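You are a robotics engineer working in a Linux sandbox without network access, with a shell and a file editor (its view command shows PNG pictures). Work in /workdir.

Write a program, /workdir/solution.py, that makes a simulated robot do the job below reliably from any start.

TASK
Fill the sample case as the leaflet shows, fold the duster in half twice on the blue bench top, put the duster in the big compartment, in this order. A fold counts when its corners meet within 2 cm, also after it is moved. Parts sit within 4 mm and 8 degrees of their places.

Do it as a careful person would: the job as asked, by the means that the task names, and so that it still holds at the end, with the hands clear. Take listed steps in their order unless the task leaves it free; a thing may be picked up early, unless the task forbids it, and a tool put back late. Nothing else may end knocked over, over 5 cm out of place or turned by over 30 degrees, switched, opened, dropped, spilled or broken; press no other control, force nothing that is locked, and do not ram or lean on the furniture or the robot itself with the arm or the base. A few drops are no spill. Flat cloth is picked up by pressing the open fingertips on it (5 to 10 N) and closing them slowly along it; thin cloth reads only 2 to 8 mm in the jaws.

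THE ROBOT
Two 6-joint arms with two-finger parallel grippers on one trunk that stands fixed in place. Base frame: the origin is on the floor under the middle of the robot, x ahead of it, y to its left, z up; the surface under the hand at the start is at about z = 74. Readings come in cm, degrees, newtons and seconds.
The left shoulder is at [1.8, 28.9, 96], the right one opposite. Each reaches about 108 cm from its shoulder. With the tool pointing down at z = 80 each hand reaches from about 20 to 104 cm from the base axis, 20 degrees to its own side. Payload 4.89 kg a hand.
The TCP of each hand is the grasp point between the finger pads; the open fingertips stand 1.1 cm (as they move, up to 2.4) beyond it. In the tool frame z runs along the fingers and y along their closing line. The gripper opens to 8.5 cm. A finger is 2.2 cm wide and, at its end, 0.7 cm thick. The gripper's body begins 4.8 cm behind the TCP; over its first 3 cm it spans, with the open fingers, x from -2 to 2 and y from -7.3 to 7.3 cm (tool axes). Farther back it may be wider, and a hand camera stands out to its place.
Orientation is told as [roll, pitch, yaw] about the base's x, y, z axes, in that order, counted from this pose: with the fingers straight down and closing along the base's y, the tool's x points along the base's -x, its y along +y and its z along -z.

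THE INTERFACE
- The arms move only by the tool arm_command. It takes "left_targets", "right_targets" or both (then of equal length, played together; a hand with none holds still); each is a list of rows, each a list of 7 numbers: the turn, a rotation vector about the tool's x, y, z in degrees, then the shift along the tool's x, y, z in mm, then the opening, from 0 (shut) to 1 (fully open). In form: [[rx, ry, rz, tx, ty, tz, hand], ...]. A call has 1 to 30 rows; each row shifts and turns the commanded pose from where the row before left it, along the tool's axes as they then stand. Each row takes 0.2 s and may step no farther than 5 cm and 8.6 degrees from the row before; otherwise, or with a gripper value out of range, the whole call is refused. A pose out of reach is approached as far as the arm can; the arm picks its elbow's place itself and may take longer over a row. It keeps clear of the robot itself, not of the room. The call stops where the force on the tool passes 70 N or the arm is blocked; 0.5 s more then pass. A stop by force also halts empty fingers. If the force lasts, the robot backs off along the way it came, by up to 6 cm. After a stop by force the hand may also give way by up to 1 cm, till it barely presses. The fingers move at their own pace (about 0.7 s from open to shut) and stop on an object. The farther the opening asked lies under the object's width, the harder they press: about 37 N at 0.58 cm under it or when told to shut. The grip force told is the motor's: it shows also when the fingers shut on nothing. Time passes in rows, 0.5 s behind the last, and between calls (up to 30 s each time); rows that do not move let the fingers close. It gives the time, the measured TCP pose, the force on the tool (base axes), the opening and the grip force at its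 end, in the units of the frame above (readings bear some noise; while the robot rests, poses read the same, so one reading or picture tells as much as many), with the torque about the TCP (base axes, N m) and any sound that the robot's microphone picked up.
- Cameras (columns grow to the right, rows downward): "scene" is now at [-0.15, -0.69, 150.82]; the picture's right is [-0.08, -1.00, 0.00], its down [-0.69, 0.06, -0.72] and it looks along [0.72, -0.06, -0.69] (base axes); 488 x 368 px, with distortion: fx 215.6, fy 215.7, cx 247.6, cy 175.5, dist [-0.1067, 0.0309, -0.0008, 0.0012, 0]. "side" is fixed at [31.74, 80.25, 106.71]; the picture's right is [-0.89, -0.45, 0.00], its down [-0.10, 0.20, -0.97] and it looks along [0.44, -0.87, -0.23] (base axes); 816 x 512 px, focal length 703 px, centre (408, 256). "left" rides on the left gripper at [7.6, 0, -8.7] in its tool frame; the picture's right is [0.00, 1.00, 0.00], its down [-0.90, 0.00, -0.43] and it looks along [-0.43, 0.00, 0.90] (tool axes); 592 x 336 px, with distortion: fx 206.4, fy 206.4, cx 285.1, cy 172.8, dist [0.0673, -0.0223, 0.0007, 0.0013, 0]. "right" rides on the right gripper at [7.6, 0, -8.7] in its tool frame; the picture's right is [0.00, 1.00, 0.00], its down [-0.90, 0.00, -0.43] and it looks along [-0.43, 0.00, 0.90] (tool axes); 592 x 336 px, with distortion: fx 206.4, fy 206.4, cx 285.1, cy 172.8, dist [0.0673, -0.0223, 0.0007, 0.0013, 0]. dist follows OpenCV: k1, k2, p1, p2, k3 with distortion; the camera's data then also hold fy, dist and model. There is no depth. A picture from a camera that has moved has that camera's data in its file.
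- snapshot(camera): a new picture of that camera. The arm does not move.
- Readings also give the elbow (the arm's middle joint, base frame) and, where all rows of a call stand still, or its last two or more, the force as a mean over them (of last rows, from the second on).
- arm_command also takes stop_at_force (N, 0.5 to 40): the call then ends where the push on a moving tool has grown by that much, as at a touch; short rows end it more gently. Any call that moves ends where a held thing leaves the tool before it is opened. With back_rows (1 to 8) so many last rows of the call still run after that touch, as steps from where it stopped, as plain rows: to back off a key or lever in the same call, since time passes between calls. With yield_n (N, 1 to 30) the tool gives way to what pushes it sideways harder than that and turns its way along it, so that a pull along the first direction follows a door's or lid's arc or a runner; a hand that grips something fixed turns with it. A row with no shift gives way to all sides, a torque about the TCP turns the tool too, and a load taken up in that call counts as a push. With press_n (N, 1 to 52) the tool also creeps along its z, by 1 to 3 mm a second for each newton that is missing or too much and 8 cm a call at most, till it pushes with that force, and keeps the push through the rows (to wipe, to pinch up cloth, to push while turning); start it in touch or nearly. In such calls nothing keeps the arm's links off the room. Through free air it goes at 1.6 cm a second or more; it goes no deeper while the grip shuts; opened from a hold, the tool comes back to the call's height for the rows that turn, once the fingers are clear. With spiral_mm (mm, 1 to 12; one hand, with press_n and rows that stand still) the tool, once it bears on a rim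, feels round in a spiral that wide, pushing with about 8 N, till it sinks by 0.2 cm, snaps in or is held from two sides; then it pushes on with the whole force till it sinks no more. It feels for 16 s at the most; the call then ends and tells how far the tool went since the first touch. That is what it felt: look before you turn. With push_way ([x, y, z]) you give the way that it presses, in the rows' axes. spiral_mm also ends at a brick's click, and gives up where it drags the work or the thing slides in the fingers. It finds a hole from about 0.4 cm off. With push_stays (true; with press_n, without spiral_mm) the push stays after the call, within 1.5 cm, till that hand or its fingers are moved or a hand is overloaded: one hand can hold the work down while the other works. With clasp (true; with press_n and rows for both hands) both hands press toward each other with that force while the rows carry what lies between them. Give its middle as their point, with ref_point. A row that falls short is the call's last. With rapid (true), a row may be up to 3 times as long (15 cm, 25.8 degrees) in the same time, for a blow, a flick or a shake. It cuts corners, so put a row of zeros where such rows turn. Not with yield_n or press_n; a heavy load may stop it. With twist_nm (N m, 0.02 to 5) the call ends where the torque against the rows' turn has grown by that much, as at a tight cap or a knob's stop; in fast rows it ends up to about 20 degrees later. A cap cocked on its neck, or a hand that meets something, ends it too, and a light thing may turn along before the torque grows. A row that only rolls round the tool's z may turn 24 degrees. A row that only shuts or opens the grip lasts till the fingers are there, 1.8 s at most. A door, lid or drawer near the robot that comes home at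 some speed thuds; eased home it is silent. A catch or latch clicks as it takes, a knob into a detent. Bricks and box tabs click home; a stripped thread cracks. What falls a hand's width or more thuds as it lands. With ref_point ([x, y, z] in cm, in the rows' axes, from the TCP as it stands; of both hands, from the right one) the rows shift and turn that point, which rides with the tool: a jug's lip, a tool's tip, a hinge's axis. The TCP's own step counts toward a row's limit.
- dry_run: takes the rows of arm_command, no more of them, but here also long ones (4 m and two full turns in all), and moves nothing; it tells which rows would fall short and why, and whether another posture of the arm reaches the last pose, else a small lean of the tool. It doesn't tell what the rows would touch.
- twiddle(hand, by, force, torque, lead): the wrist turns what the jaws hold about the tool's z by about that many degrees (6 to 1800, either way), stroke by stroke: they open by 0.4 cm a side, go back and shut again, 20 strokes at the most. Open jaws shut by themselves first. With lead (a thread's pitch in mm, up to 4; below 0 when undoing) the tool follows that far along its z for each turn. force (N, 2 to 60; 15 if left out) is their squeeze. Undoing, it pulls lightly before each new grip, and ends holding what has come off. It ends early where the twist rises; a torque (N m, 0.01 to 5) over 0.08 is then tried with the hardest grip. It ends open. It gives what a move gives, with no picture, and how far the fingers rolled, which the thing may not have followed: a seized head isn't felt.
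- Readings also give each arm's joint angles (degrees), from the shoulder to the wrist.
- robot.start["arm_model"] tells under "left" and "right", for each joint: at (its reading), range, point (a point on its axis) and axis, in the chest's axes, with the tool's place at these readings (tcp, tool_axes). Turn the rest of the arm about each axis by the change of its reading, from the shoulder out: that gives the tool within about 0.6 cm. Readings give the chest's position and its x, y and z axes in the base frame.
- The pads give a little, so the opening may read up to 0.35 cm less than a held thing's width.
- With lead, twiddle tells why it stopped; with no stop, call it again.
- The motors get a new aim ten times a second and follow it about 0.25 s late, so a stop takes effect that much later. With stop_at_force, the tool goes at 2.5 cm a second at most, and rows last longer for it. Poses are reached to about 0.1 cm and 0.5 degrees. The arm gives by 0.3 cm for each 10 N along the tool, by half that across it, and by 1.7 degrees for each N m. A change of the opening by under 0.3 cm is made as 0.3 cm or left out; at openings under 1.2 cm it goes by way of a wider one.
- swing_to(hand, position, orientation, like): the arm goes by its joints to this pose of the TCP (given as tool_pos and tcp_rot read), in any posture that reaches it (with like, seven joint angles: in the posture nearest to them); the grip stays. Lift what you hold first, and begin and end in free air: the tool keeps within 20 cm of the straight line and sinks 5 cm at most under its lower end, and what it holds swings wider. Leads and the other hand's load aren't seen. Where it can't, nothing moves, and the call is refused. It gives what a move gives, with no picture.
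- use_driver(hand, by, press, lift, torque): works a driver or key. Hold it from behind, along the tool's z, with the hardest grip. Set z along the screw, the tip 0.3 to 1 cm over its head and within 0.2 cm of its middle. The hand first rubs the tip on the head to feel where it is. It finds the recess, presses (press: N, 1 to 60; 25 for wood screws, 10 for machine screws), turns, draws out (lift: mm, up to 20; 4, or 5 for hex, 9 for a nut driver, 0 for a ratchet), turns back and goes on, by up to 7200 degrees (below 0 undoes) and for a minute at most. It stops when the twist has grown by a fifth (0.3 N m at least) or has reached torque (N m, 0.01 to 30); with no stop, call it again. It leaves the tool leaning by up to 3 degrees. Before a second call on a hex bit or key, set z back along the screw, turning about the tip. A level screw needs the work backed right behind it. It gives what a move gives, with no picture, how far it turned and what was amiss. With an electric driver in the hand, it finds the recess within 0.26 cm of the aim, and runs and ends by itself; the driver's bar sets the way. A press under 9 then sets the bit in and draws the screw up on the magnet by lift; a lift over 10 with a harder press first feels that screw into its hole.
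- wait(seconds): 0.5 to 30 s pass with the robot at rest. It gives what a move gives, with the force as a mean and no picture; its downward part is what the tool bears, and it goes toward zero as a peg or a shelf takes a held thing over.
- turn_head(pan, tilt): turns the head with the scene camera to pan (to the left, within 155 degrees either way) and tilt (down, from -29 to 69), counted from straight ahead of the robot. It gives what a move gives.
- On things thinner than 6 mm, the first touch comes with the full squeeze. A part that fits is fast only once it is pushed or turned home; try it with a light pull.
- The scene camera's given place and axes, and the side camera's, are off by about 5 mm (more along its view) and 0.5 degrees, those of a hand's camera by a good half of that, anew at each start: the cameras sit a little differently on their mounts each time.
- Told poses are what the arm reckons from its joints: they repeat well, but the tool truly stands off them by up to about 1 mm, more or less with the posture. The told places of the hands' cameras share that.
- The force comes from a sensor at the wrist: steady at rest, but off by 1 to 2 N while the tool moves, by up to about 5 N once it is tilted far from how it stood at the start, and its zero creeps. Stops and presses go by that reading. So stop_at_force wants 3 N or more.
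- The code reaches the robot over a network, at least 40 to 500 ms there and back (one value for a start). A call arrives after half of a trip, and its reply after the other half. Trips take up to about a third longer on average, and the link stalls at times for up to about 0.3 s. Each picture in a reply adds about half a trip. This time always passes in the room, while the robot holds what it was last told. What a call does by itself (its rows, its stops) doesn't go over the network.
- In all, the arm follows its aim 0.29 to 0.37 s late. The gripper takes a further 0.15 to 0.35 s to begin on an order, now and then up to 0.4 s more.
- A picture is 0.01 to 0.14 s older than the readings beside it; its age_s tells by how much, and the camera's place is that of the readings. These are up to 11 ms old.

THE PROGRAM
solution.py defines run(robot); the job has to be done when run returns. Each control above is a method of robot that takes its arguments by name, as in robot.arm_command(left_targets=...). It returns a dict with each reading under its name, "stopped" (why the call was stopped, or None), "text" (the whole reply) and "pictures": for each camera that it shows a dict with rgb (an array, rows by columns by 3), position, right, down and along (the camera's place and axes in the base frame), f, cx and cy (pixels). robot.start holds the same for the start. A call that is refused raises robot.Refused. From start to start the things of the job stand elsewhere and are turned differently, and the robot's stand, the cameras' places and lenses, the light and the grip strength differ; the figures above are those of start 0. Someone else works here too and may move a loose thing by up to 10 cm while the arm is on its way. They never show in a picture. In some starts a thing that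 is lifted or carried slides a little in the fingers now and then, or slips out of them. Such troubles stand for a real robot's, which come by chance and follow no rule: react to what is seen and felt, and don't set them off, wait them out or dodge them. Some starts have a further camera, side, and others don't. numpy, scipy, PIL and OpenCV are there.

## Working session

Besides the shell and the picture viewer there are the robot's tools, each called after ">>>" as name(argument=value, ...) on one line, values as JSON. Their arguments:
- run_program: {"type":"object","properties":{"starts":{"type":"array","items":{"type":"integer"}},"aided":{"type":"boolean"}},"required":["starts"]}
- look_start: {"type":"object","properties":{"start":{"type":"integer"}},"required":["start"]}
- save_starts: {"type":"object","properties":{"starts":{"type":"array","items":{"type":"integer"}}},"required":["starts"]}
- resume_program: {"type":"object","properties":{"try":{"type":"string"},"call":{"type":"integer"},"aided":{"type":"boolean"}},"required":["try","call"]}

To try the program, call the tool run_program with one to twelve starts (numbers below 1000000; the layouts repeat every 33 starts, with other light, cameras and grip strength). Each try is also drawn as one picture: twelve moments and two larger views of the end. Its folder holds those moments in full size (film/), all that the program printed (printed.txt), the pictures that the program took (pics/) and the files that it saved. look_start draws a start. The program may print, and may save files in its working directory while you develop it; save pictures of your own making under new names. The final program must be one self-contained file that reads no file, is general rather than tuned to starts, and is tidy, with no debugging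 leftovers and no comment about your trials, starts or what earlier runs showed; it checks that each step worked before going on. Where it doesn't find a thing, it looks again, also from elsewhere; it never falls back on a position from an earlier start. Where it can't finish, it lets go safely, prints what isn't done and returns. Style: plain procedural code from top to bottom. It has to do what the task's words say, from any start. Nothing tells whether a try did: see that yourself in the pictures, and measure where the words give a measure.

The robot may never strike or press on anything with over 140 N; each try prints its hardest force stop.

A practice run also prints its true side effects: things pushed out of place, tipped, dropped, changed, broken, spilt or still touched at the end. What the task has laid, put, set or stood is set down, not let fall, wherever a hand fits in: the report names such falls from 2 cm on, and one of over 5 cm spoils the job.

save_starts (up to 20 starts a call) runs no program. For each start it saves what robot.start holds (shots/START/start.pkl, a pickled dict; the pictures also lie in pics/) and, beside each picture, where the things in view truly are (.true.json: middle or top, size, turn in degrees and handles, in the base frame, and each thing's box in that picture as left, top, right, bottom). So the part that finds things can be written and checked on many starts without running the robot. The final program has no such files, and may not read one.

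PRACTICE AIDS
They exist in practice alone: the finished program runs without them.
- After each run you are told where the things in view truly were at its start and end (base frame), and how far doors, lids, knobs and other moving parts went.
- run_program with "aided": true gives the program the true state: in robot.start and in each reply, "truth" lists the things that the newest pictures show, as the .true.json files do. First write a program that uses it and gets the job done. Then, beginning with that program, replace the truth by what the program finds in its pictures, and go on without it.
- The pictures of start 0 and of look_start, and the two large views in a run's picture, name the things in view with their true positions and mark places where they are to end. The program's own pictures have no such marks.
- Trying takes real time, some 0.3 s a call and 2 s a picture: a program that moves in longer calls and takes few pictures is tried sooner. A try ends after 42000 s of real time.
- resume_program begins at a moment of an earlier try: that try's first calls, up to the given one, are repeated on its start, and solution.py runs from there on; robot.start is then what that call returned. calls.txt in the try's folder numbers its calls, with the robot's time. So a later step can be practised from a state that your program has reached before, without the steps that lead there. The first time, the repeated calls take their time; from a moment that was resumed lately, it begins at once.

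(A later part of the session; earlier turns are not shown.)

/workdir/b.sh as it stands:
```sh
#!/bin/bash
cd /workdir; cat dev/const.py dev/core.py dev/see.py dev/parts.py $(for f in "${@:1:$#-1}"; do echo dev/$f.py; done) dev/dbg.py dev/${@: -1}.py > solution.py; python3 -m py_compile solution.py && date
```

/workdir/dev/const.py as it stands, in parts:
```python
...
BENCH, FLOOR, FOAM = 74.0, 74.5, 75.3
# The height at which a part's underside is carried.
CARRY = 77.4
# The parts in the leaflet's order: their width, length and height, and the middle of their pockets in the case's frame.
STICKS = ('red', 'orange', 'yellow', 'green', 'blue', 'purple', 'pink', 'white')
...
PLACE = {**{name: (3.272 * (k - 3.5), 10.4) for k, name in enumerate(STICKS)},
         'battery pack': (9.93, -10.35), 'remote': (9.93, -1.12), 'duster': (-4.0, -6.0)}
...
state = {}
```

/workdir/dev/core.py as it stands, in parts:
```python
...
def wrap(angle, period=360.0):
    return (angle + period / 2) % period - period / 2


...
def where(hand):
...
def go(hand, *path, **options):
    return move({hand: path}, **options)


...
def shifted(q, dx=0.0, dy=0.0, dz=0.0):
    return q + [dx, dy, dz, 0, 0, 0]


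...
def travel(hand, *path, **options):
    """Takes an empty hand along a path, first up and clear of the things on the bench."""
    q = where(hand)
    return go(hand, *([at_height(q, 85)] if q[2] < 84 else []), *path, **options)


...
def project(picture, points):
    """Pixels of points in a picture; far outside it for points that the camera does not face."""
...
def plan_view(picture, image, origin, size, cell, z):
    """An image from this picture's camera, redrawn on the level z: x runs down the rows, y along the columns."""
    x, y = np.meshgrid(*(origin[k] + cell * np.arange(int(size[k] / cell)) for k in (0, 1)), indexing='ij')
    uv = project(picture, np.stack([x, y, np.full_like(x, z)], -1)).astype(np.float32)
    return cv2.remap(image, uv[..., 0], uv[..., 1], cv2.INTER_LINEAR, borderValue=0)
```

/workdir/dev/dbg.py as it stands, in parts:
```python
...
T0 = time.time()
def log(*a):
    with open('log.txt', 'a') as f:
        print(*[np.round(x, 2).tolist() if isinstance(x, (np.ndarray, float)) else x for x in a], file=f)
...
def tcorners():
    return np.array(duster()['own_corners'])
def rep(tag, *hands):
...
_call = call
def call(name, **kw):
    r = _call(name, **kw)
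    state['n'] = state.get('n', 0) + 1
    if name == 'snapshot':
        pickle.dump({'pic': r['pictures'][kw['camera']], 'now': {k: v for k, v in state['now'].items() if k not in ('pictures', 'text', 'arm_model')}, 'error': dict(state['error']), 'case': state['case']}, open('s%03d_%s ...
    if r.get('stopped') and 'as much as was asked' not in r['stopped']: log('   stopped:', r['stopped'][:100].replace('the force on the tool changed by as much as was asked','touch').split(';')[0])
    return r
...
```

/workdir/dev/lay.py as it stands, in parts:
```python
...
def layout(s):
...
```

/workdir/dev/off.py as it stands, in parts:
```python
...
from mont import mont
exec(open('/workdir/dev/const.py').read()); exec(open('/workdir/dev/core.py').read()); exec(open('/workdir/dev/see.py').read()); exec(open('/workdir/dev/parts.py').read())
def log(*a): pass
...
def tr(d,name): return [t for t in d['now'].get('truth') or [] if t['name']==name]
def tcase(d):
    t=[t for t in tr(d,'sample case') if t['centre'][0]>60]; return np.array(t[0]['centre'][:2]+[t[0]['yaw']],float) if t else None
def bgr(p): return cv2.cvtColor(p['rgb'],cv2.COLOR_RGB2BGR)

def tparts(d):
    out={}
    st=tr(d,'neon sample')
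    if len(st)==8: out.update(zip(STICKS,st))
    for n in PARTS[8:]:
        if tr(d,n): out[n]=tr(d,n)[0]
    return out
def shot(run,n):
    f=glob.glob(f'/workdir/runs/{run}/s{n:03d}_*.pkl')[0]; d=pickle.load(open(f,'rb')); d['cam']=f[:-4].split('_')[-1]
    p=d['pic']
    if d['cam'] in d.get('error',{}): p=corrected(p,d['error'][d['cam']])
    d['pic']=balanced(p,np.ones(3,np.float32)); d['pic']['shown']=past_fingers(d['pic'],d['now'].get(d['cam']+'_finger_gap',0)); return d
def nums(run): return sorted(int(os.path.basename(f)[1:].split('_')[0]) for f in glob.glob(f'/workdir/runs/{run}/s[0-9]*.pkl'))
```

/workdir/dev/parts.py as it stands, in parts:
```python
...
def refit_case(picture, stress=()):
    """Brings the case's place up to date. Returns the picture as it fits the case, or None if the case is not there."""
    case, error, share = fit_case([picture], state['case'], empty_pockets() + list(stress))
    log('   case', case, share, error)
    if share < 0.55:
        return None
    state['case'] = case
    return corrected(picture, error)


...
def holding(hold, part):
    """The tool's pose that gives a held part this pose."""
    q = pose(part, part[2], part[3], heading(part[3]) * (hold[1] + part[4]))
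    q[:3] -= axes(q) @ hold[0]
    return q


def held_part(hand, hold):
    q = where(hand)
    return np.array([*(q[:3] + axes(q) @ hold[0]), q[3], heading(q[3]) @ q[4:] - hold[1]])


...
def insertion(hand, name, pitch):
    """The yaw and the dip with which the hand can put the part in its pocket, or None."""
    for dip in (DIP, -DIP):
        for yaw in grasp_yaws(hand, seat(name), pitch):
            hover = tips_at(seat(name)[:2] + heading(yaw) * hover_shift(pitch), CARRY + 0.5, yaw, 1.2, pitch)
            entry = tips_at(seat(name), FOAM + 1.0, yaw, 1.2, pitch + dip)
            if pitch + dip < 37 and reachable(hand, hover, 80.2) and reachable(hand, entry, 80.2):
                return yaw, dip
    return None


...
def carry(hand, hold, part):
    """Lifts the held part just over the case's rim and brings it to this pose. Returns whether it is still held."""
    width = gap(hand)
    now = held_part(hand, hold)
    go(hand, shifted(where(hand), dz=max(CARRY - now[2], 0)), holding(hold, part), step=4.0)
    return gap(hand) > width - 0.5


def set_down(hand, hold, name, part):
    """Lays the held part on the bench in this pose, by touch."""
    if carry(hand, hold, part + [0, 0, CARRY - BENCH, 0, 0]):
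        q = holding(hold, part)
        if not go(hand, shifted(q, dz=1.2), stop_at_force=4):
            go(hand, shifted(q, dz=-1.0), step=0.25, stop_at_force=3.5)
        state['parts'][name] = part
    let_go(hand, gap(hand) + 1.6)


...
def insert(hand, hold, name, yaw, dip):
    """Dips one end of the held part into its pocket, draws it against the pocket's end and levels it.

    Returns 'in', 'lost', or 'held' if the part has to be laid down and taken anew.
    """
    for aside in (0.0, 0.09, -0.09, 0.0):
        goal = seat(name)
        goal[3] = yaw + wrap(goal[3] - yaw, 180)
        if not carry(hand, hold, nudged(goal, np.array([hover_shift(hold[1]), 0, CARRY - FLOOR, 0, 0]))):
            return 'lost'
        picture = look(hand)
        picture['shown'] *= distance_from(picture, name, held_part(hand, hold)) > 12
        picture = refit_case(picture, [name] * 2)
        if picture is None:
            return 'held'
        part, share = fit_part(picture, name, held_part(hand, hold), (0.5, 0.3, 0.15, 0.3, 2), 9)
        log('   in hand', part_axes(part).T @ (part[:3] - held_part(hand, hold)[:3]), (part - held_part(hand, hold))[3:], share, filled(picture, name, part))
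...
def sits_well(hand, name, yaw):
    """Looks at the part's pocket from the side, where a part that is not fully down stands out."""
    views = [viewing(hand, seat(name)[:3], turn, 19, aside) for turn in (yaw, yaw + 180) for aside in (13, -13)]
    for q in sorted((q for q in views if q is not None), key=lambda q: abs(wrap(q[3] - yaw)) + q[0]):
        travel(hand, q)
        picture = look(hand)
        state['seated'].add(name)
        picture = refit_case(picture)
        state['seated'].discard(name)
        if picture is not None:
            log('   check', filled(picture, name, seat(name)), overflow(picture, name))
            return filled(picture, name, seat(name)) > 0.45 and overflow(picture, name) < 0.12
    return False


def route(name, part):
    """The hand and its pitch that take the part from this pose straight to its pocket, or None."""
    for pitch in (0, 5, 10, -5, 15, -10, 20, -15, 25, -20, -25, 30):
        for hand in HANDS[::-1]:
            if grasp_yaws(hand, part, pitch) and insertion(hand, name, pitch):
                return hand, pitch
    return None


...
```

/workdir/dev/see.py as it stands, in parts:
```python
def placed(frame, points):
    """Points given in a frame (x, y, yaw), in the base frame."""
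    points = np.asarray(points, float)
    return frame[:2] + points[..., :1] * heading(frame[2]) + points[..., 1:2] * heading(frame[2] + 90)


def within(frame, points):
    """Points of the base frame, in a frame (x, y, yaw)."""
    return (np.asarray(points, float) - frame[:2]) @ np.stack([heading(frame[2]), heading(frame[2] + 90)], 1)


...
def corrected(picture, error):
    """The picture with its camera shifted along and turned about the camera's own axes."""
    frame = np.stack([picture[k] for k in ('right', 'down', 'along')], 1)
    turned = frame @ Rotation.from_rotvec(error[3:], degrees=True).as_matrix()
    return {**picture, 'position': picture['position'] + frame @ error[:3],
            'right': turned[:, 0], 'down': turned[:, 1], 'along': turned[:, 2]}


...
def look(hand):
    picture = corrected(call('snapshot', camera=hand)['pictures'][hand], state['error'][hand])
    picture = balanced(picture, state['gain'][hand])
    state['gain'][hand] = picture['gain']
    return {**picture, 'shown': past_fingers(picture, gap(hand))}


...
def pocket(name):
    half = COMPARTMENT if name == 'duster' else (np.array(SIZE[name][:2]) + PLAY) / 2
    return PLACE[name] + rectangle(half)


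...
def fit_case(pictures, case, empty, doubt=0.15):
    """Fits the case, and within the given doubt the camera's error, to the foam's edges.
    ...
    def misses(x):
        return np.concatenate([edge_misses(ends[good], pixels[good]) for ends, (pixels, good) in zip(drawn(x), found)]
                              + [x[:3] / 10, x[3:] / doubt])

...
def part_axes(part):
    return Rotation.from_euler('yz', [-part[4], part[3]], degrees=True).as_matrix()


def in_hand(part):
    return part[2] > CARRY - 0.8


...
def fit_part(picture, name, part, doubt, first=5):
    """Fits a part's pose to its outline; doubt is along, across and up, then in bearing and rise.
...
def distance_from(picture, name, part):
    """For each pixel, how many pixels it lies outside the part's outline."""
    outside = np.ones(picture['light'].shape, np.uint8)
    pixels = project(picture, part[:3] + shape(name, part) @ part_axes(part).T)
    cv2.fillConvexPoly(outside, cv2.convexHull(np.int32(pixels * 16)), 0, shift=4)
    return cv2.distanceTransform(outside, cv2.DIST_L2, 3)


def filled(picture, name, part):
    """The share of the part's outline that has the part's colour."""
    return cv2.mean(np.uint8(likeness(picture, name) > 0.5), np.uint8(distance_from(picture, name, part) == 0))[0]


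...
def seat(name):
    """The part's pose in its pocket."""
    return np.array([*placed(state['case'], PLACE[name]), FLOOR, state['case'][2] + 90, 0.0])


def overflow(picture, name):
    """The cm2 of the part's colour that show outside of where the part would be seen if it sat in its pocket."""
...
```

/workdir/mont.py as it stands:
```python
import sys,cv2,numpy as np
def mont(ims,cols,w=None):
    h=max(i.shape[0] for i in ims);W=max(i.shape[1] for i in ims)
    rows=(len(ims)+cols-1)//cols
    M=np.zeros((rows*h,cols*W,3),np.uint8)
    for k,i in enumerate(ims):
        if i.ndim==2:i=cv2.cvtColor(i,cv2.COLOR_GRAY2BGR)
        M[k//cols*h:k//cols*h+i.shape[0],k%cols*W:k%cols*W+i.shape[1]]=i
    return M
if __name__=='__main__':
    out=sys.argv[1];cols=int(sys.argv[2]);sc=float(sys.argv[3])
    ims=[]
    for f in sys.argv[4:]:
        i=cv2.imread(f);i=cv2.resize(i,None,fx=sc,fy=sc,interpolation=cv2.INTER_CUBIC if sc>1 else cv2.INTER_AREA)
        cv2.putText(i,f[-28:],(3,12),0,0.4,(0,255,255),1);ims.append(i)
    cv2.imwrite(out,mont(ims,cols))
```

```bash
cd /workdir; python3 - <<'E'
s=open('dev/see.py').read()
s=s.replace("[x[:3] / 10, x[3:] / doubt]","[x[:3] / (0.4, 0.4, 0.8), x[3:] / doubt]")
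open('dev/see.py','w').write(s)
E
cat > tmp/a.py <<'E'
exec(open('/workdir/dev/off.py').read())
d=shot('009_start15',192); state['now']=d['now']; state['case']=d['case']; w=where('left'); t=tparts(d)['white']
part=np.array([*t['centre'][:2],t['centre'][2]-.75,w[3],0]); p=d['pic']; p['shown']*=distance_from(p,'white',part)>12
print(fit_case([p],d['case'],['white']*3+['battery pack','remote']),tcase(d))
# battery seating: fit from the seat
R=[]
for r in sorted(glob.glob('runs/009_start*')):
    r=os.path.basename(r); c=0
    for n in nums(r):
        f=glob.glob(f'runs/{r}/s{n:03d}_*.pkl')[0]; cam=f[:-4].split('_')[-1]; d=pickle.load(open(f,'rb'))
        if d['now'][cam+'_grip_force']>5 or d['case'] is None or not tr(d,'battery pack') or tcase(d) is None: continue
        if np.linalg.norm(tcase(d)[:2]-d['case'][:2])>1: continue
        state['case']=d['case']; t=tr(d,'battery pack')[0]; g=seat('battery pack')
        if np.linalg.norm(t['centre'][:2]-g[:2])>2 or np.linalg.norm(d['pic']['position']-g[:3])>26: continue
        rel=part_axes(g).T@(d['pic']['position']-g[:3])
        if not 0.45<abs(rel[1])/rel[2]<1.3: continue
        d=shot(r,n); uv=project(d['pic'],g[:3])
        if not (20<uv[0]<570 and 20<uv[1]<190): continue
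        c+=1
        if c>5 and t['foot_top_z'][0]<74.6 and t['tilt']<2: continue
        cs,e,sh=fit_case([d['pic']],d['case'],['remote']); state['case']=cs; p=corrected(d['pic'],e); g=seat('battery pack')
        f,share=fit_part(p,'battery pack',g,(1,1,0.01,5,0.1))
        print(r,n,t['foot_top_z'],t['tilt'],part_axes(g).T@(f[:3]-g[:3]),round(f[3]-g[3],1),round(share,2),round(sh,2))
E
python3 tmp/a.py
```

```text
(array([79.56,  2.32,  3.64]), array([-0.02,  0.05, -0.03, -0.03, -0.  ,  0.01]), np.float64(1.0)) [79.5  2.2  4. ]
009_start15 986 [74.5, 76.7] 0 [-0.05  0.03 -0.  ] -0.5 1.0 1.0
009_start15 1028 [74.5, 76.7] 0 [-0.07  0.01 -0.  ] -0.1 1.0 1.0
009_start15 1064 [74.5, 76.7] 0 [-0.1  -0.04 -0.  ] 0.1 1.0 1.0
009_start15 1731 [74.5, 76.7] 0 [-0.08 -0.07 -0.  ] -0.1 1.0 0.64
009_start17 264 [74.5, 76.7] 0 [ 0.06 -0.   -0.  ] 0.2 1.0 0.88
009_start17 393 [74.5, 77.5] 10 [ 0.19 -0.52 -0.  ] -9.8 0.69 0.76
009_start17 444 [74.5, 77.5] 10 [-0.2  -0.53 -0.  ] -8.6 0.56 0.6
009_start17 490 [74.5, 77.5] 10 [ 0.23 -0.45 -0.  ] -7.5 0.59 0.64
009_start17 534 [74.5, 76.7] 0 [ 0.03 -0.08 -0.  ] -0.5 1.0 0.6
009_start22 214 [74.5, 76.7] 0 [ 0.08  0.11 -0.  ] -0.4 1.0 0.84
009_start22 250 [74.5, 76.7] 0 [-0.07  0.06 -0.  ] 0.3 1.0 1.0
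009_start24 392 [74.5, 76.7] 0 [ 0.1  -0.01 -0.  ] -0.2 1.0 1.0
009_start24 532 [74.5, 77.8] 14 [ 0.22  0.18 -0.  ] 5.8 0.38 1.0
009_start25 223 [74.5, 76.7] 0 [ 0.05  0.13 -0.  ] -0.1 1.0 0.88
009_start25 277 [74.5, 76.7] 0 [ 0.09  0.11 -0.  ] -0.2 1.0 0.92
009_start25 320 [74.5, 76.7] 0 [ 0.09  0.09 -0.  ] -0.5 1.0 0.92
009_start25 361 [74.5, 76.7] 0 [ 0.09  0.05 -0.  ] -0.0 1.0 0.92
009_start25 421 [74.5, 76.7] 0 [ 0.1   0.11 -0.  ] 0.1 1.0 0.8
009_start26 450 [74.5, 76.7] 0 [-0.08 -0.04 -0.  ] 0.1 1.0 1.0
009_start26 637 [74.5, 76.7] 0 [ 0.01  0.02 -0.  ] -0.0 1.0 0.79
009_start26 670 [74.5, 76.7] 0 [ 0.  0. -0.] -0.2 1.0 0.86
009_start26 723 [74.5, 76.7] 0 [-0.01  0.05 -0.  ] 0.1 1.0 0.77
009_start26 776 [74.5, 76.7] 0 [-0.    0.02 -0.  ] -0.4 1.0 0.78
009_start3 276 [74.5, 76.7] 0 [-0.06 -0.04 -0.  ] 0.1 1.0 1.0
009_start3 317 [74.5, 76.7] 0 [-0.08  0.04 -0.  ] 0.1 1.0 1.0
009_start3 354 [74.5, 76.7] 0 [ 0.02 -0.06 -0.  ] 0.2 1.0 1.0
009_start3 390 [74.5, 76.7] 0 [ 0.   -0.06 -0.  ] 0.1 1.0 1.0
009_start3 423 [74.5, 76.7] 0 [-0.11 -0.07 -0.  ] -0.4 1.0 0.56
009_start7 190 [74.5, 76.7] 0 [ 0.06  0.04 -0.  ] -0.1 1.0 0.88
009_start7 232 [74.5, 76.7] 0 [-0.02 -0.   -0.  ] -0.1 1.0 1.0
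009_start7 275 [74.5, 76.7] 0 [-0.06 -0.04 -0.  ] -0.5 1.0 1.0
009_start7 340 [74.5, 76.7] 0 [ 0.14  0.01 -0.  ] 0.0 1.0 0.8
009_start7 383 [74.5, 76.7] 0 [ 0.37  0.1  -0.  ] -0.3 1.0 0.8
```

```bash
cd /workdir; cat > tmp/a.py <<'E'
exec(open('/workdir/dev/off.py').read())
ims=[]
for n in [n for n in nums('009_start24') if 118<=n<=138]:
    d=shot('009_start24',n); t=min(tr(d,'neon sample'),key=lambda t:np.linalg.norm(np.array(t['centre'][:2])-(97,7))); print(n,t,placed(tcase(d),PLACE['yellow'])); ims.append(bgr(d['pic']))
cv2.imwrite('tmp/a.png',mont(ims[:4],2))
for r in sorted(glob.glob('runs/00[9]_start*')):
    r=os.path.basename(r); c=0
    for n in nums(r):
        f=glob.glob(f'runs/{r}/s{n:03d}_*.pkl')[0]; cam=f[:-4].split('_')[-1]; d=pickle.load(open(f,'rb'))
        if d['now'][cam+'_grip_force']>5 or d['case'] is None or not tr(d,'remote') or tcase(d) is None: continue
        if np.linalg.norm(tcase(d)[:2]-d['case'][:2])>1: continue
        state['case']=d['case']; t=tr(d,'remote')[0]; g=seat('remote')
        if np.linalg.norm(t['centre'][:2]-g[:2])>2 or np.linalg.norm(d['pic']['position']-g[:3])>28: continue
        rel=part_axes(g).T@(d['pic']['position']-g[:3])
        if not 0.45<abs(rel[1])/rel[2]<1.3: continue
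        d=shot(r,n); uv=project(d['pic'],g[:3])
        if not (20<uv[0]<570 and 20<uv[1]<190): continue
        c+=1
        if c>2 and t['foot_top_z'][0]<74.6 and t['tilt']<2: continue
        cs,e,sh=fit_case([d['pic']],d['case'],[]); state['case']=cs; p=corrected(d['pic'],e); g=seat('remote')
        f,share=fit_part(p,'remote',g,(1,1,0.01,5,0.1))
        print(r,n,t['foot_top_z'],t['tilt'],part_axes(g).T@(f[:3]-g[:3]),round(f[3]-g[3],1),round(share,2),round(sh,2))
E
python3 tmp/a.py
```

```text
119 {'name': 'neon sample', 'centre': [98.0, 6.8, 78.2], 'size': [1.2, 8.0, 1.5], 'yaw': -98.0, 'tilt': 1, 'foot_top_z': [77.4, 79.0]} [97.82  6.8 ]
126 {'name': 'neon sample', 'centre': [97.7, 6.8, 78.3], 'size': [1.2, 8.0, 1.5], 'yaw': -98.0, 'tilt': 2, 'foot_top_z': [77.4, 79.2]} [97.82  6.8 ]
135 {'name': 'neon sample', 'centre': [97.6, 7.0, 75.7], 'size': [1.2, 8.0, 1.5], 'yaw': -98.0, 'tilt': 6, 'foot_top_z': [74.5, 76.8]} [97.82  6.8 ]
138 {'name': 'neon sample', 'centre': [97.6, 7.0, 75.7], 'size': [1.2, 8.0, 1.5], 'yaw': -98.0, 'tilt': 6, 'foot_top_z': [74.5, 76.8]} [97.82  6.8 ]
009_start15 1113 [74.5, 76.2] 0 [-0.07  0.06 -0.  ] -0.3 0.97 1.0
009_start17 317 [74.5, 76.2] 0 [ 0.31 -0.09 -0.  ] -0.4 1.0 0.92
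009_start17 370 [74.5, 76.2] 0 [ 0.09 -0.05 -0.  ] -0.3 1.0 1.0
009_start22 287 [74.5, 76.2] 0 [ 0.02 -0.04 -0.  ] -0.1 0.75 0.92
009_start24 548 [74.5, 76.2] 0 [-0.06  0.08 -0.  ] 0.2 1.0 1.0
009_start25 380 [74.5, 76.2] 0 [ 0.04 -0.09 -0.  ] -0.1 0.78 0.96
009_start26 488 [74.5, 76.2] 0 [-0.13  0.13 -0.  ] -0.2 1.0 1.0
009_start26 494 [74.5, 76.2] 0 [-0.14 -0.11 -0.  ] -0.3 1.0 1.0
009_start3 406 [74.5, 76.2] 0 [-0.11  0.11 -0.  ] 0.0 0.91 1.0
009_start3 439 [74.5, 76.2] 0 [-0.12  0.19 -0.  ] 0.0 1.0 1.0
009_start7 319 [74.5, 76.2] 0 [-0.01 -0.11 -0.  ] -0.3 1.0 0.96
```

View /workdir/tmp/a.png

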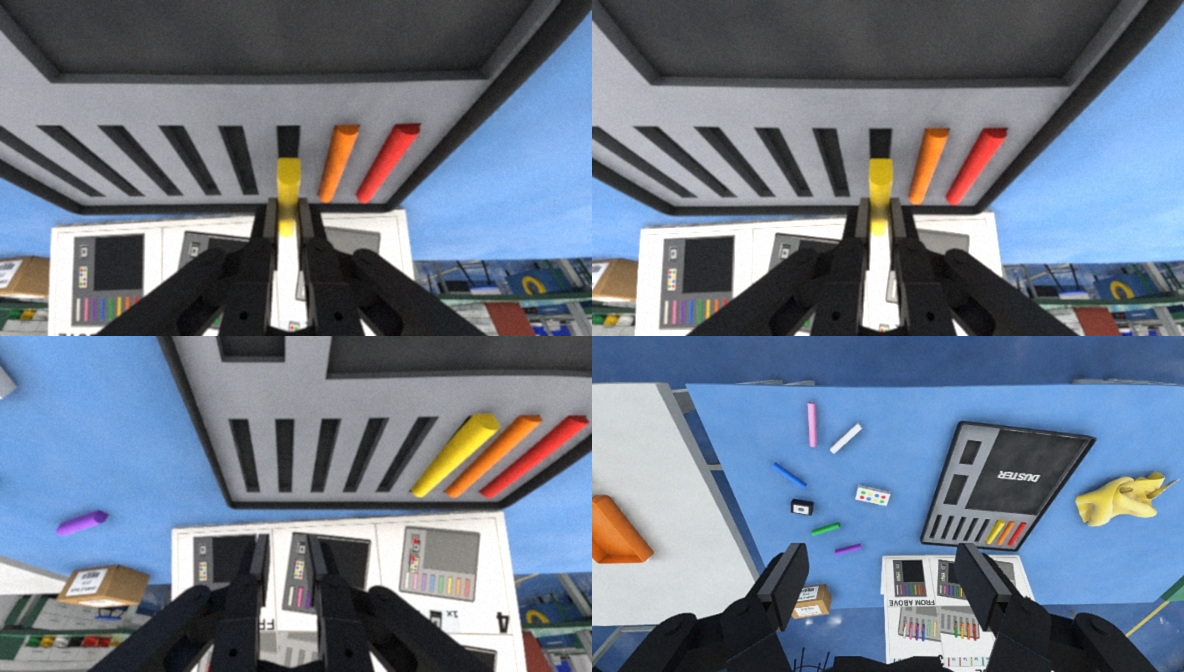

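```bash
cd /workdir; python3 - <<'E'
s=open('dev/const.py').read()
s=s.replace("""# The height at which a part's underside is carried.
CARRY = 77.4""","""# The heights of a held part's underside on its way and over its pocket.
CARRY, HOVER = 78.5, 77.4""")
open('dev/const.py','w').write(s)
s=open('dev/see.py').read()
s=s.replace("part[2] > CARRY - 0.8","part[2] > HOVER - 0.8")
s+='''

def lies_flat(picture, name):
    """Whether a picture from the side shows the part fully down in its pocket."""
    goal = seat(name)
    if name in STICKS:
        log('   check', filled(picture, name, goal), overflow(picture, name))
        return filled(picture, name, goal) > 0.45 and overflow(picture, name) < 0.12
    part, share = fit_part(picture, name, goal, (1, 1, 0.01, 5, 0.1))
    log('   check', share, within(goal[[0, 1, 3]], part[:2]), part[3] - goal[3])
    return share > 0.7 and (abs(within(goal[[0, 1, 3]], part[:2])) < (0.45, 0.3)).all() and abs(part[3] - goal[3]) < 3
'''
open('dev/see.py','w').write(s)
s=open('dev/parts.py').read()
s=s.replace("""    if share < 0.55:
        return None""","""    if share < 0.5 or np.linalg.norm(case[:2] - state['case'][:2]) > 1.5:
        return None""")
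s=s.replace("""    now = held_part(hand, hold)
    go(hand, shifted(where(hand), dz=max(CARRY - now[2], 0)), holding(hold, part), step=4.0)
""","""    now = held_part(hand, hold)
    height = CARRY if np.linalg.norm(part[:2] - now[:2]) > 3 else HOVER
    if not go(hand, shifted(where(hand), dz=max(height - now[2], 0))):
        go(hand, shifted(holding(hold, part), dz=height - part[2]), holding(hold, part), step=4.0)
""")
s=s.replace("part + [0, 0, CARRY - BENCH, 0, 0]","part + [0, 0, HOVER - BENCH, 0, 0]").replace("CARRY + 0.5, yaw","HOVER + 0.5, yaw").replace("0, CARRY - FLOOR, 0, 0","0, HOVER - FLOOR, 0, 0")
a=s.index("    for q in sorted((q for q in views"); b=s.index("def route(")
s=s[:a]+'''    for q in sorted((q for q in views if q is not None), key=lambda q: abs(wrap(q[3] - yaw)) + q[0])[:2]:
        travel(hand, q)
        picture = look(hand)
        state['seated'].add(name)
        picture = refit_case(picture)
        state['seated'].discard(name)
        if picture is not None and lies_flat(picture, name):
            return True
    return False


'''+s[b:]
open('dev/parts.py','w').write(s)
s=open('dev/dbg.py').read()
s=s.replace("""def call(name, **kw):
    r = _call(name, **kw)""","""LIMIT = [900, 4000]
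class OutOfTime(Exception): pass
def call(name, **kw):
    if state['now']['time_s'] > LIMIT[0] or time.time() - T0 > LIMIT[1]: raise OutOfTime()
    r = _call(name, **kw)""")
open('dev/dbg.py','w').write(s)
E
grep -n CARRY dev/*.py | grep -v "^dev/p1\|^dev/t"; cat dev/cl0.py dev/e4.py dev/e5.py; ls runs/006_start16 runs/006_start16/film; cat runs/006_start16/calls.txt | head -50 | cut -c1-100
```

```text
dev/const.py:16:CARRY, HOVER = 78.5, 77.4
dev/parts.py:171:    height = CARRY if np.linalg.norm(part[:2] - now[:2]) > 3 else HOVER

BENCH = 74.0
L = 28.0

def cloth_mask(rgb):
    f = rgb.astype(np.float32)
    return ((np.minimum(f[..., 0], f[..., 1]) - f[..., 2]) > 0.3 * f[..., 0] + 8).astype(np.uint8) * 255

def pinch_pose(hand, xy, inward, z=BENCH):
    """Closing line across the inward direction if the arm's reach allows."""
    outward = unit(np.asarray(xy[:2]) - shoulder(hand)[:2])
    best = None
    for turn in sorted(range(-90, 91, 5), key=abs):
        for flip in (0, 180):
            yaw = bearing(inward) + turn + flip
            way = heading(yaw) * np.sign(heading(yaw) @ outward)
            for lean in range(0, 41, 5):
                s, c = np.sin(np.radians(lean)), np.cos(np.radians(lean))
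                back = 2.3 * s - 1.1 * c * min(1, lean / 10)
                q = pose(xy - way * back, z + 2.4 * c + 1.0 * s, yaw, way * lean)
                cam = -axes(q)[2, 0] * 7.6 - 0
                if reachable(hand, q) and reachable(hand, shifted(q, dz=5)):
                    cost = abs(turn) / 45 + lean / 25 + (3 if axes(q)[2, 0] < -0.3 else 0) + abs(posture(hand, q)[3]) / 400
                    if best is None or cost < best[0]:
                        best = cost, q
                    break
    return None if best is None else best[1]

def pinch(hand, q, opening=3.5, force=7, n=5):
    p = where(hand)
    go(hand, *([at_height(p, 84)] if p[2] < 83 else []), shifted(q, dz=6), shifted(q, dz=0.3), opening=opening)
    way = axes(q).T @ [0, 0, -1.0]
    jaws([hand], opening, *np.linspace(opening, 0, n), 0, press_n=force, push_way=[float(v) for v in way])
    rep('pinch', hand)
    return gap(hand) > 0.1

def overview(hand, xy, z=104, yaw=0):
    p = where(hand)
    go(hand, *([at_height(p, 84)] if p[2] < 83 else []), leaning(hand, xy, z, yaw), opening=JAWS)
    pic = snapshot(hand); rep('view', hand)
    return pic

def park(hand):
    p = where(hand)
    go(hand, *([at_height(p, 86)] if p[2] < 85 else []), pose((55, 35 * SIDE[hand] + state['yc'] * 0.7), 100, 0))

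def boundary_dist(pic, pts):
    m = plan_view(pic, cloth_mask(pic['rgb']), (50, -50), (70, 130), 0.2, 74.4) > 127
    d = cv2.distanceTransform(m.astype(np.uint8), cv2.DIST_L2, 5) * 0.2
    out=[]
    for p in pts:
        i,j=int((p[0]-50)/0.2),int((p[1]+50)/0.2)
        yy,xx=np.mgrid[-15:16,-15:16]; disc=(yy**2+xx**2<=225)
        w=m[max(i-15,0):i+16,max(j-15,0):j+16]
        fill=(w*disc).sum()/disc.sum() if w.shape==disc.shape else 1
        c=unit([(w*disc*yy).sum(),(w*disc*xx).sum()]) if w.shape==disc.shape else np.array([1.,0])
        out.append((fill,c))
    return out

def spread(inw, xf, yc):
    a, b = where('left'), where('right')
    d = min(np.linalg.norm(a[:2] - b[:2]), 24)
    def hold(h, x, half, z):
        yaw = -90 * SIDE[h] + inw[h]
        return pose((x, yc + half * SIDE[h]), z, yaw, (15, -15 * SIDE[h]))
    move({h: [shifted(where(h), dz=8), hold(h, xf + 6, d / 2, 108)] for h in HANDS}); rep('lifted', *HANDS)
    move({h: [hold(h, xf + 6, 21, 108)] for h in HANDS}, step=1.0, stop_at_force=3); rep('stretched', *HANDS)
    half = (where('left')[1] - where('right')[1]) / 2 - 0.4
    log('half', half)
    snapshot('scene'); snapshot('left')
    move({h: [hold(h, xf + 6, half, 103), hold(h, xf + 22, half, 86), hold(h, xf + 33, half, 77.3)] for h in HANDS}, step=3); rep('laid', *HANDS)
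    jaws(HANDS, 3.5)
    move({h: [shifted(where(h), dz=8, dy=3 * SIDE[h])] for h in HANDS})
    park('right')
    return overview('left', (xf + 20, yc))

def run(robot):
    init(robot)
    case = truth('sample case')[0]; xf = truth('blue bench top')[0]['top'][0] - 38
    a = np.radians(case['yaw']); yin = case['centre'][1] + abs(14.5 * np.sin(a)) + abs(16.5 * np.cos(a)) + 4
    yc = state['yc'] = max(yin + 18, 5)
    c = tcorners()[:, :2]; cen = np.array(duster()['centre'])[:2]
    u = unit(cen - c[2])
    q = pinch_pose('left', c[2] + 2.2 * u, u)
    pinch('left', q)
    inw = {'left': 0 if heading(q[3]) @ u > 0 else 180}
    yaw = -110 + inw['left']
    go('left', shifted(q, dz=18), pose((xf + 10, yc - 16), 119, yaw), pose((xf + 10, yc - 16), 113, yaw))
    go('left', pose((xf + 18, yc + 8), 88, yaw), pose((xf + 22, yc + 22), 78, yaw), step=3); rep('kite', 'left')
    pic = overview('right', (xf + 16, yc - 8), 100)
    c = tcorners()[:, :2]; bd = boundary_dist(pic, c); log(bd)
    k = 1 if bd[1][0] < bd[3][0] else 3
    u = bd[k][1]
    q = pinch_pose('right', c[k] + 2.2 * u, u)
    pinch('right', q); inw['right'] = 0 if heading(q[3]) @ u > 0 else 180
    for it in range(3):
        pic = spread(inw, xf, yc)
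        if duster()['lies_open'] > 0.95 or it == 2: break
        c = tcorners()[:, :2]; bd = boundary_dist(pic, c); log(bd)
        k = min(range(4), key=lambda k: bd[k][0] + bd[(k + 1) % 4][0] + 0.004 * (c[k, 0] + c[(k + 1) % 4, 0]))
        pair = sorted([k, (k + 1) % 4], key=lambda i: -c[i, 1])
        for h, i in zip(HANDS, pair):
            u = bd[i][1]; q = pinch_pose(h, c[i] + 2.2 * u, u)
            pinch(h, q); inw[h] = 0 if heading(q[3]) @ u > 0 else 180

def corner_dir(pic, p, rad=3.0):
    m = plan_view(pic, cloth_mask(pic['rgb']), (p[0]-rad, p[1]-rad), (2*rad+.05, 2*rad+.05), 0.1, 74.3) > 127
    n=m.shape[0]; yy,xx=np.mgrid[:n,:n]-rad*10; disc=yy**2+xx**2<=100*rad*rad
    return unit([(m*disc*yy).sum(),(m*disc*xx).sum()]), (m*disc).sum()/disc.sum()

def rel(tag):
    q=where('left'); log(tag, 'gap', gap('left'), 'rel', np.round(tcorners()-q[:3],1), 'tip in tool', np.round(axes(q).T@(tcorners()[K]-q[:3]),1), 'real', int(time.time()-T0))

def run(robot):
    global K
    init(robot)
    s=int(os.getcwd().split('start')[-1])
    opening,inside={3:(4,1.5),4:(3,1.0),5:(4,1.0),12:(3.5,2.5),20:(4,1.5),18:(3,1.0),7:(4,1.0),21:(3,1.5)}[s]
    cen = np.array(duster()['centre'])[:2]
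    pic=overview('left',cen,92)
    c=tcorners()[:,:2]
    K=min(range(4),key=lambda k:corner_dir(pic,c[k])[1])
    u,fill=corner_dir(pic,c[K]); log('corner',K,fill,opening,inside)
    yaw=wrap(bearing(u)-90,180)
    q=pose(c[K]+u*inside,76.4,yaw)
    pinch('left',q,opening); rel('pinched'); snapshot('left')
    look=pose((50,8),94,45,heading(45)*85)
    move({'left':[shifted(q,dz=15),pose((68,30),120,0)],'right':[where('right'),look]})
    call('wait',seconds=0.5); rel('hang'); snapshot('right')
    for lean,yaw in (((60,0),0),((60,0),90)):
        go('left',pose((68,30),120,yaw,lean)); call('wait',seconds=0.5); rel('lean %s %s'%(lean,yaw)); snapshot('right')
runs/006_start16:
calls.txt
film
film.png
log.txt
pics
printed.txt
s006_right.pkl
s011_scene.pkl
s012_left.pkl
s018_left.pkl
s025_scene.pkl
s026_left.pkl
s032_left.pkl
s039_scene.pkl
s040_left.pkl
s046_left.pkl
solution.py

runs/006_start16/film:
00_0s.png
01_19s.png
02_32s.png
03_38s.png
04_43s.png
05_58s.png
06_76s.png
07_81s.png
08_100s.png
09_112s.png
10_120s.png
11_133s.png
1 3.0 s arm_command
2 10.9 s arm_command
3 14.7 s arm_command
4 19.0 s arm_command
5 22.5 s arm_command
6 22.6 s snapshot
7 24.9 s arm_command
8 32.3 s arm_command
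9 35.8 s arm_command
10 37.9 s arm_command
11 38.0 s snapshot
12 38.1 s snapshot
13 41.9 s arm_command
14 43.4 s arm_command
15 44.6 s arm_command
16 47.9 s arm_command
17 51.0 s arm_command
18 51.1 s snapshot
19 54.4 s arm_command
20 57.5 s arm_command
21 60.5 s arm_command
22 68.3 s arm_command
23 71.2 s arm_command
24 75.6 s arm_command
25 75.7 s snapshot
26 75.8 s snapshot
27 79.6 s arm_command
28 81.3 s arm_command
29 82.5 s arm_command
30 85.6 s arm_command
31 88.7 s arm_command
32 88.8 s snapshot
33 91.9 s arm_command
34 99.8 s arm_command
35 104.0 s arm_command
36 112.0 s arm_command
37 117.5 s arm_command
38 119.7 s arm_command
39 119.8 s snapshot
40 119.9 s snapshot
41 123.7 s arm_command
42 125.2 s arm_command
43 126.4 s arm_command
44 129.5 s arm_command
45 132.7 s arm_command
46 132.8 s snapshot
```

```bash
cd /workdir; cat > tmp/a.py <<'E'
exec(open('/workdir/dev/off.py').read())
ims=[]
for r in ('006_start16','006_start18','006_start20','006_start7'):
    row=[]
    for n in nums(r):
        f=glob.glob(f'runs/{r}/s{n:03d}_*.pkl')[0]; cam=f[:-4].split('_')[-1]; d=pickle.load(open(f,'rb'))
        if cam=='scene' or d['now'][cam+'_grip_force']>5: continue
        t=tr(d,'duster')[0]; c=np.array(t['centre'][:2])
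        o=c-24; im=plan_view(d['pic'],bgr(d['pic']),o,(48,48),0.16,74.5)
        for k,p in enumerate(t['own_corners']):
            cv2.circle(im,tuple(np.int32((np.array(p[:2])-o)[::-1]/0.16)),3,(0,0,255),1); cv2.putText(im,f'{k} {p[2]-74:.1f}',tuple(np.int32((np.array(p[:2])-o)[::-1]/0.16+4)),0,0.35,(0,0,255),1)
        cv2.putText(im,f"{r} {n} {t['lies_open']}",(3,12),0,0.4,(255,255,255),1)
        row.append(im)
    ims+=(row+[np.zeros_like(row[0])]*4)[:4]
cv2.imwrite('tmp/a.png',mont(ims,4))
print(t)
E
python3 tmp/a.py
```

```text
{'name': 'duster', 'centre': [75.2, 16.4, 75.2], 'corners': [[89.3, 15.1, 74.5], [64.6, 23.4, 74.7], [63.6, 13.4, 74.4], [89.6, 9.3, 75.4]], 'top_z': 77.1, 'own_corners': [[89.6, 9.3, 75.4], [65.0, 13.5, 74.1], [80.9, 17.5, 74.1], [69.7, 10.9, 74.1]], 'lies_open': 0.33}
```

View /workdir/tmp/a.png

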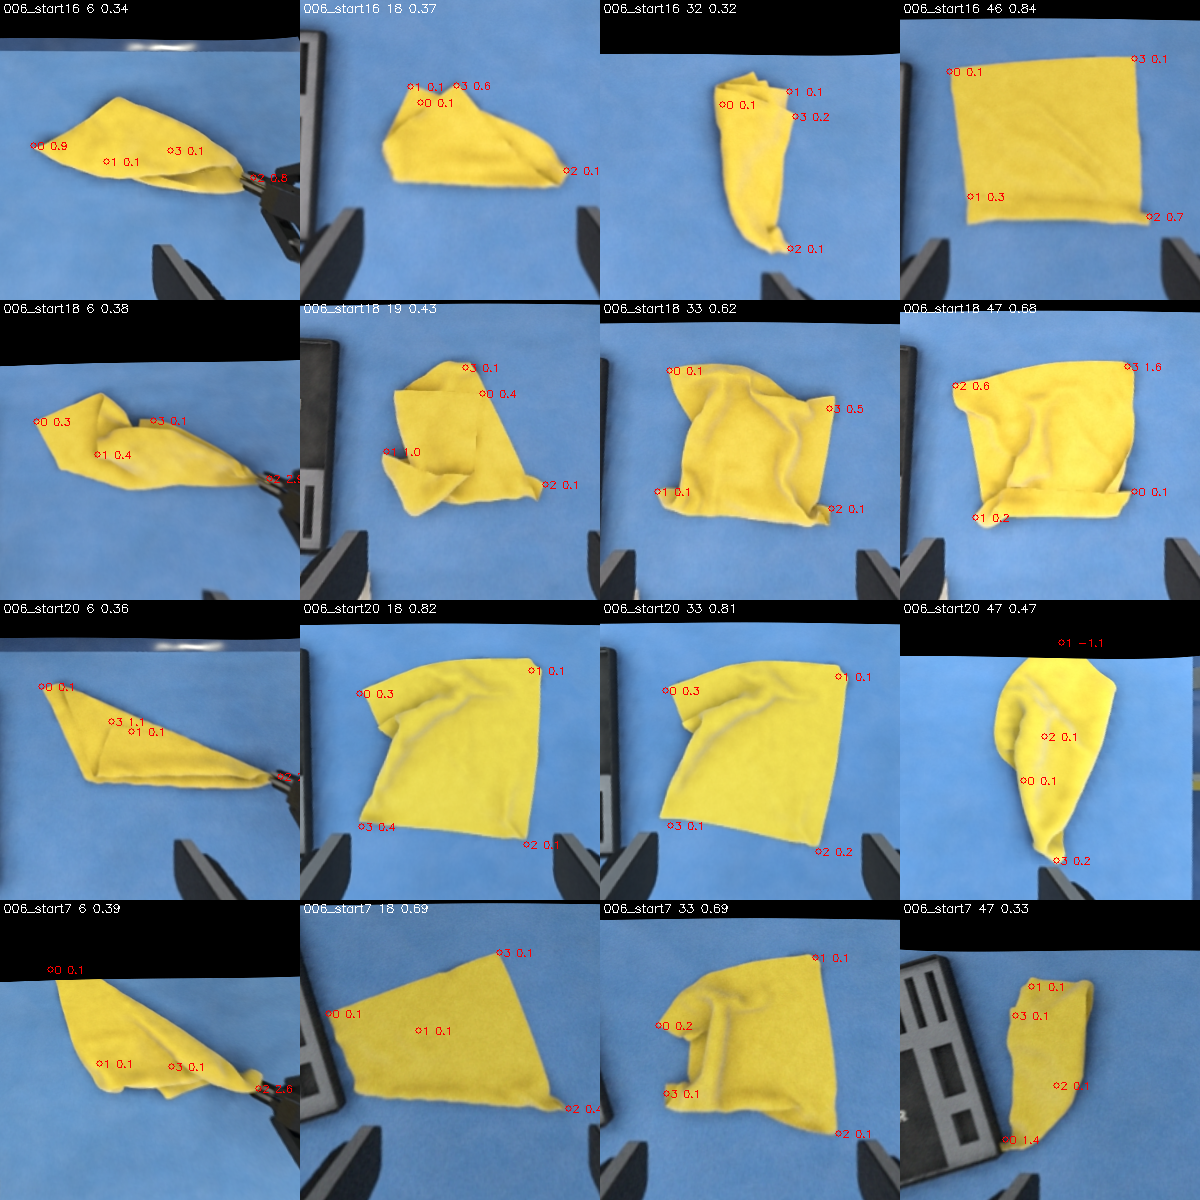

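View /workdir/runs/006_start16/film.png

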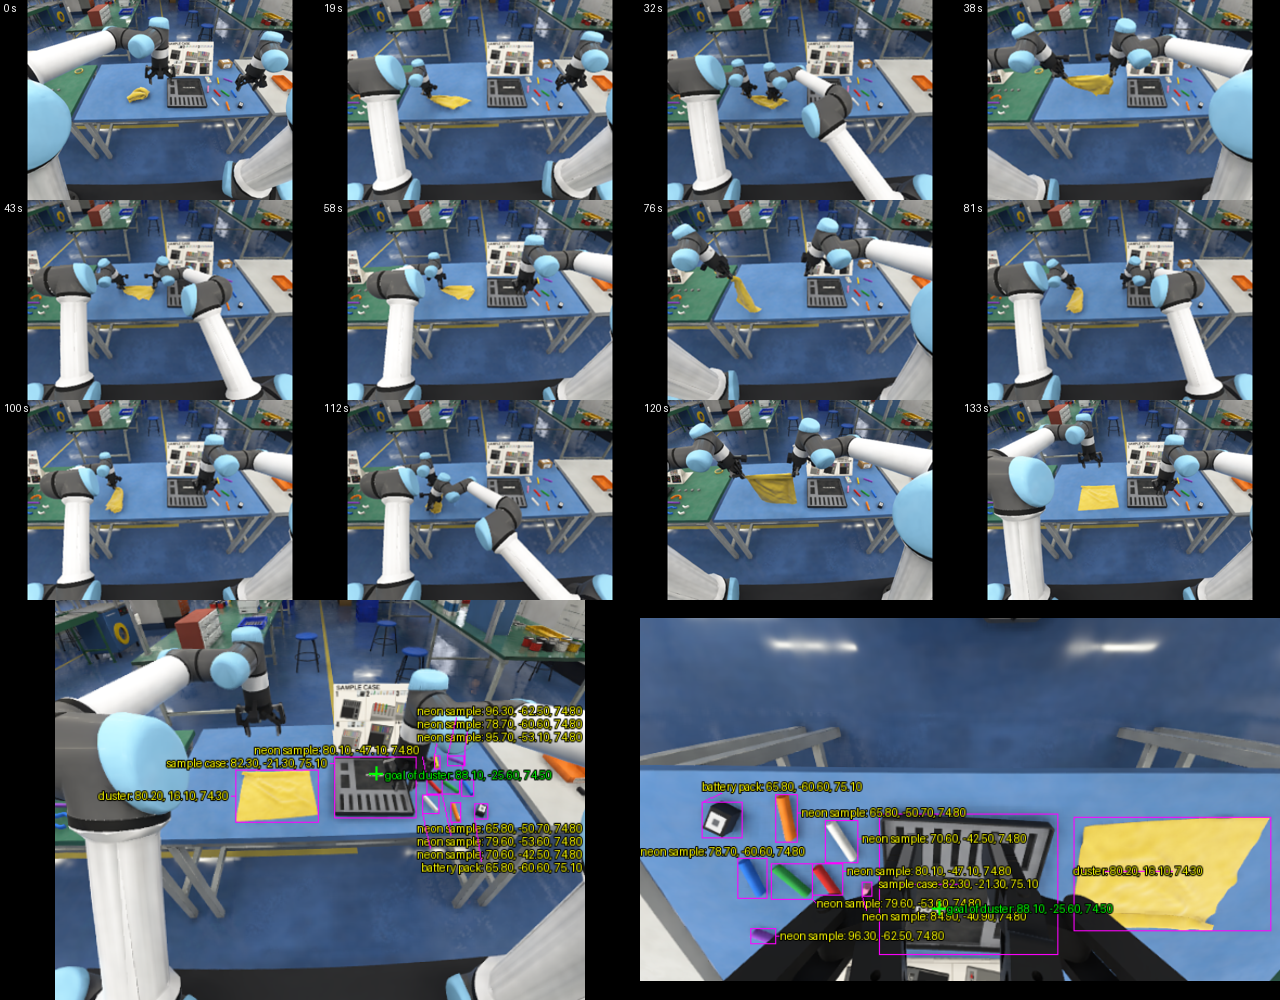

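```bash
cd /workdir; cat dev/lay.py; cat > tmp/a.py <<'E'
exec(open('/workdir/dev/off.py').read())
exec(open('/workdir/dev/lay.py').read())
out=[]
for s in range(33):
    L=layout(s)
    if s==0: print(L.keys() if isinstance(L,dict) else L)
E
python3 tmp/a.py; grep -h -E "stretched|half" runs/006_*/log.txt | cut -c1-220
```

```text
import pickle,json,os
import numpy as np
def layout(s):
    T={}
    for c in ['scene','left','right','side']:
        p=f'/workdir/shots/{s}/pics/000_{c}.true.json'
        if os.path.exists(p):
            for t in json.load(open(p))['things']:
                T[(t['name'],tuple(t.get('centre',t.get('top'))))]=t
    out={}
    for t in T.values(): out.setdefault(t['name'],[]).append(t)
    return out
dict_keys(['sample case', 'neon sample', 'remote', 'battery pack', 'duster', 'blue bench top', 'big compartment'])
stretched #10 t 37.9 real 548 l [61.9, 29.1, 107.9, 89.9, 15.0, -14.9] F [0.7, -1.2, -0.7] gap 0.27 r [62.0, 3.2, 107.8, -90.2, 14.9, 14.6] F [0.7, 1.1, -0.4] gap 0.27 stopped in row 4 (ri ([[60.1, 8.3, 95.0], [60.6, 5.7
half 12.54
stretched #24 t 75.6 real 937 l [62.0, 37.0, 108.0, -90.1, 14.9, -14.9] F [1.0, -0.2, -1.2] gap 0.27 r [61.9, -4.9, 108.0, 89.9, 15.0, 15.2] F [0.4, 0.3, 0.1] gap 0.0  ([[67.2, 27.3, 74.1], [63.9, 37.5, 81.9], [62.4, 39.
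half 20.58
stretched #38 t 119.7 real 1653 l [62.1, 30.3, 107.8, 89.9, 14.6, -14.9] F [0.6, -0.7, -0.8] gap 0.27 r [62.0, 1.8, 107.9, 90.0, 14.9, 14.8] F [0.7, 1.0, 0.3] gap 0.21 stopped in row 4 (ri ([[62.3, 1.1, 82.5], [62.6, 2.6
half 13.84
stretched #11 t 40.2 real 589 l [62.0, 39.6, 107.9, 89.6, 14.8, -14.8] F [-0.4, -1.9, -1.4] gap 0.2 r [62.0, 20.2, 107.7, -89.9, 14.8, 14.9] F [0.9, 2.5, -0.8] gap 0.2 stopped in row 2 (le ([[58.1, 28.3, 93.6], [57.6, 20
half 9.32
stretched #25 t 78.7 real 1010 l [62.0, 42.1, 107.8, -89.7, 14.8, -15.1] F [-0.3, -0.6, -1.5] gap 0.36 r [62.2, 17.8, 107.5, -90.3, 14.9, 14.9] F [0.4, 1.4, -0.4] gap 0.24 stopped in row 2 (ri ([[65.2, 20.2, 81.5], [61.6
half 11.78
stretched #39 t 116.5 real 1616 l [62.1, 42.1, 107.7, -89.9, 14.6, -15.3] F [-0.4, -1.5, -1.3] gap 0.24 r [61.9, 17.9, 107.6, -90.2, 15.3, 15.0] F [1.1, 2.8, -0.5] gap 0.32 stopped in row 4 (ri ([[62.5, 43.7, 105.8], [62
half 11.68
stretched #10 t 37.1 real 515 l [62.1, 20.3, 107.9, 89.9, 14.8, -15.0] F [0.2, -0.2, -0.5] gap 0.28 r [62.2, -4.5, 107.8, 90.3, 14.4, 14.8] F [-0.6, 0.9, -0.2] gap 0.21 stopped in row 2 (ri ([[68.0, -3.5, 78.9], [59.4, 1
half 12.02
stretched #25 t 95.6 real 920 l [62.0, 28.7, 108.0, 90.2, 15.2, -15.0] F [1.1, -0.4, 0.1] gap 0.0 r [62.0, -13.2, 108.0, 89.9, 14.8, 14.9] F [0.1, 0.1, 0.0] gap 0.0  ([[69.9, -6.4, 74.3], [67.8, 21.3, 74.1], [95.7, 18.0,
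half 20.58
stretched #39 t 133.6 real 1314 l [62.1, 28.8, 108.1, 90.1, 15.0, -15.1] F [0.7, -0.3, -0.1] gap 0.28 r [62.1, -13.3, 108.0, 89.9, 15.1, 14.8] F [-0.3, -0.4, -0.1] gap 0.0  ([[67.1, 26.2, 84.1], [57.9, 28.3, 73.1], [67.0
half 20.65
stretched #10 t 41.0 real 566 l [62.0, 45.8, 107.9, 89.9, 15.1, -15.0] F [-0.7, -2.8, -0.7] gap 0.24 r [62.0, 17.8, 107.7, -90.0, 14.9, 14.7] F [-0.2, 2.7, 0.9] gap 0.2 stopped in row 5 (ri ([[58.9, 13.9, 90.6], [62.3, 2
half 13.57
stretched #25 t 88.2 real 1025 l [62.1, 44.4, 107.7, 89.8, 14.8, -15.3] F [-0.9, -3.7, -0.6] gap 0.24 r [62.1, 19.2, 107.8, -90.3, 14.7, 14.6] F [-0.2, 3.5, 1.2] gap 0.2 stopped in row 2 (ri ([[63.5, 16.5, 87.5], [62.3, 
half 12.18
stretched #39 t 134.5 real 1694 l [61.9, 52.8, 108.0, -90.0, 15.0, -14.9] F [-0.6, -1.3, -0.7] gap 0.0 r [61.9, 10.8, 108.0, 90.2, 15.0, 15.1] F [0.0, 1.5, 0.0] gap 0.24  ([[62.5, 9.1, 105.5], [61.3, 8.1, 80.2], [71.6, 2
half 20.62
```

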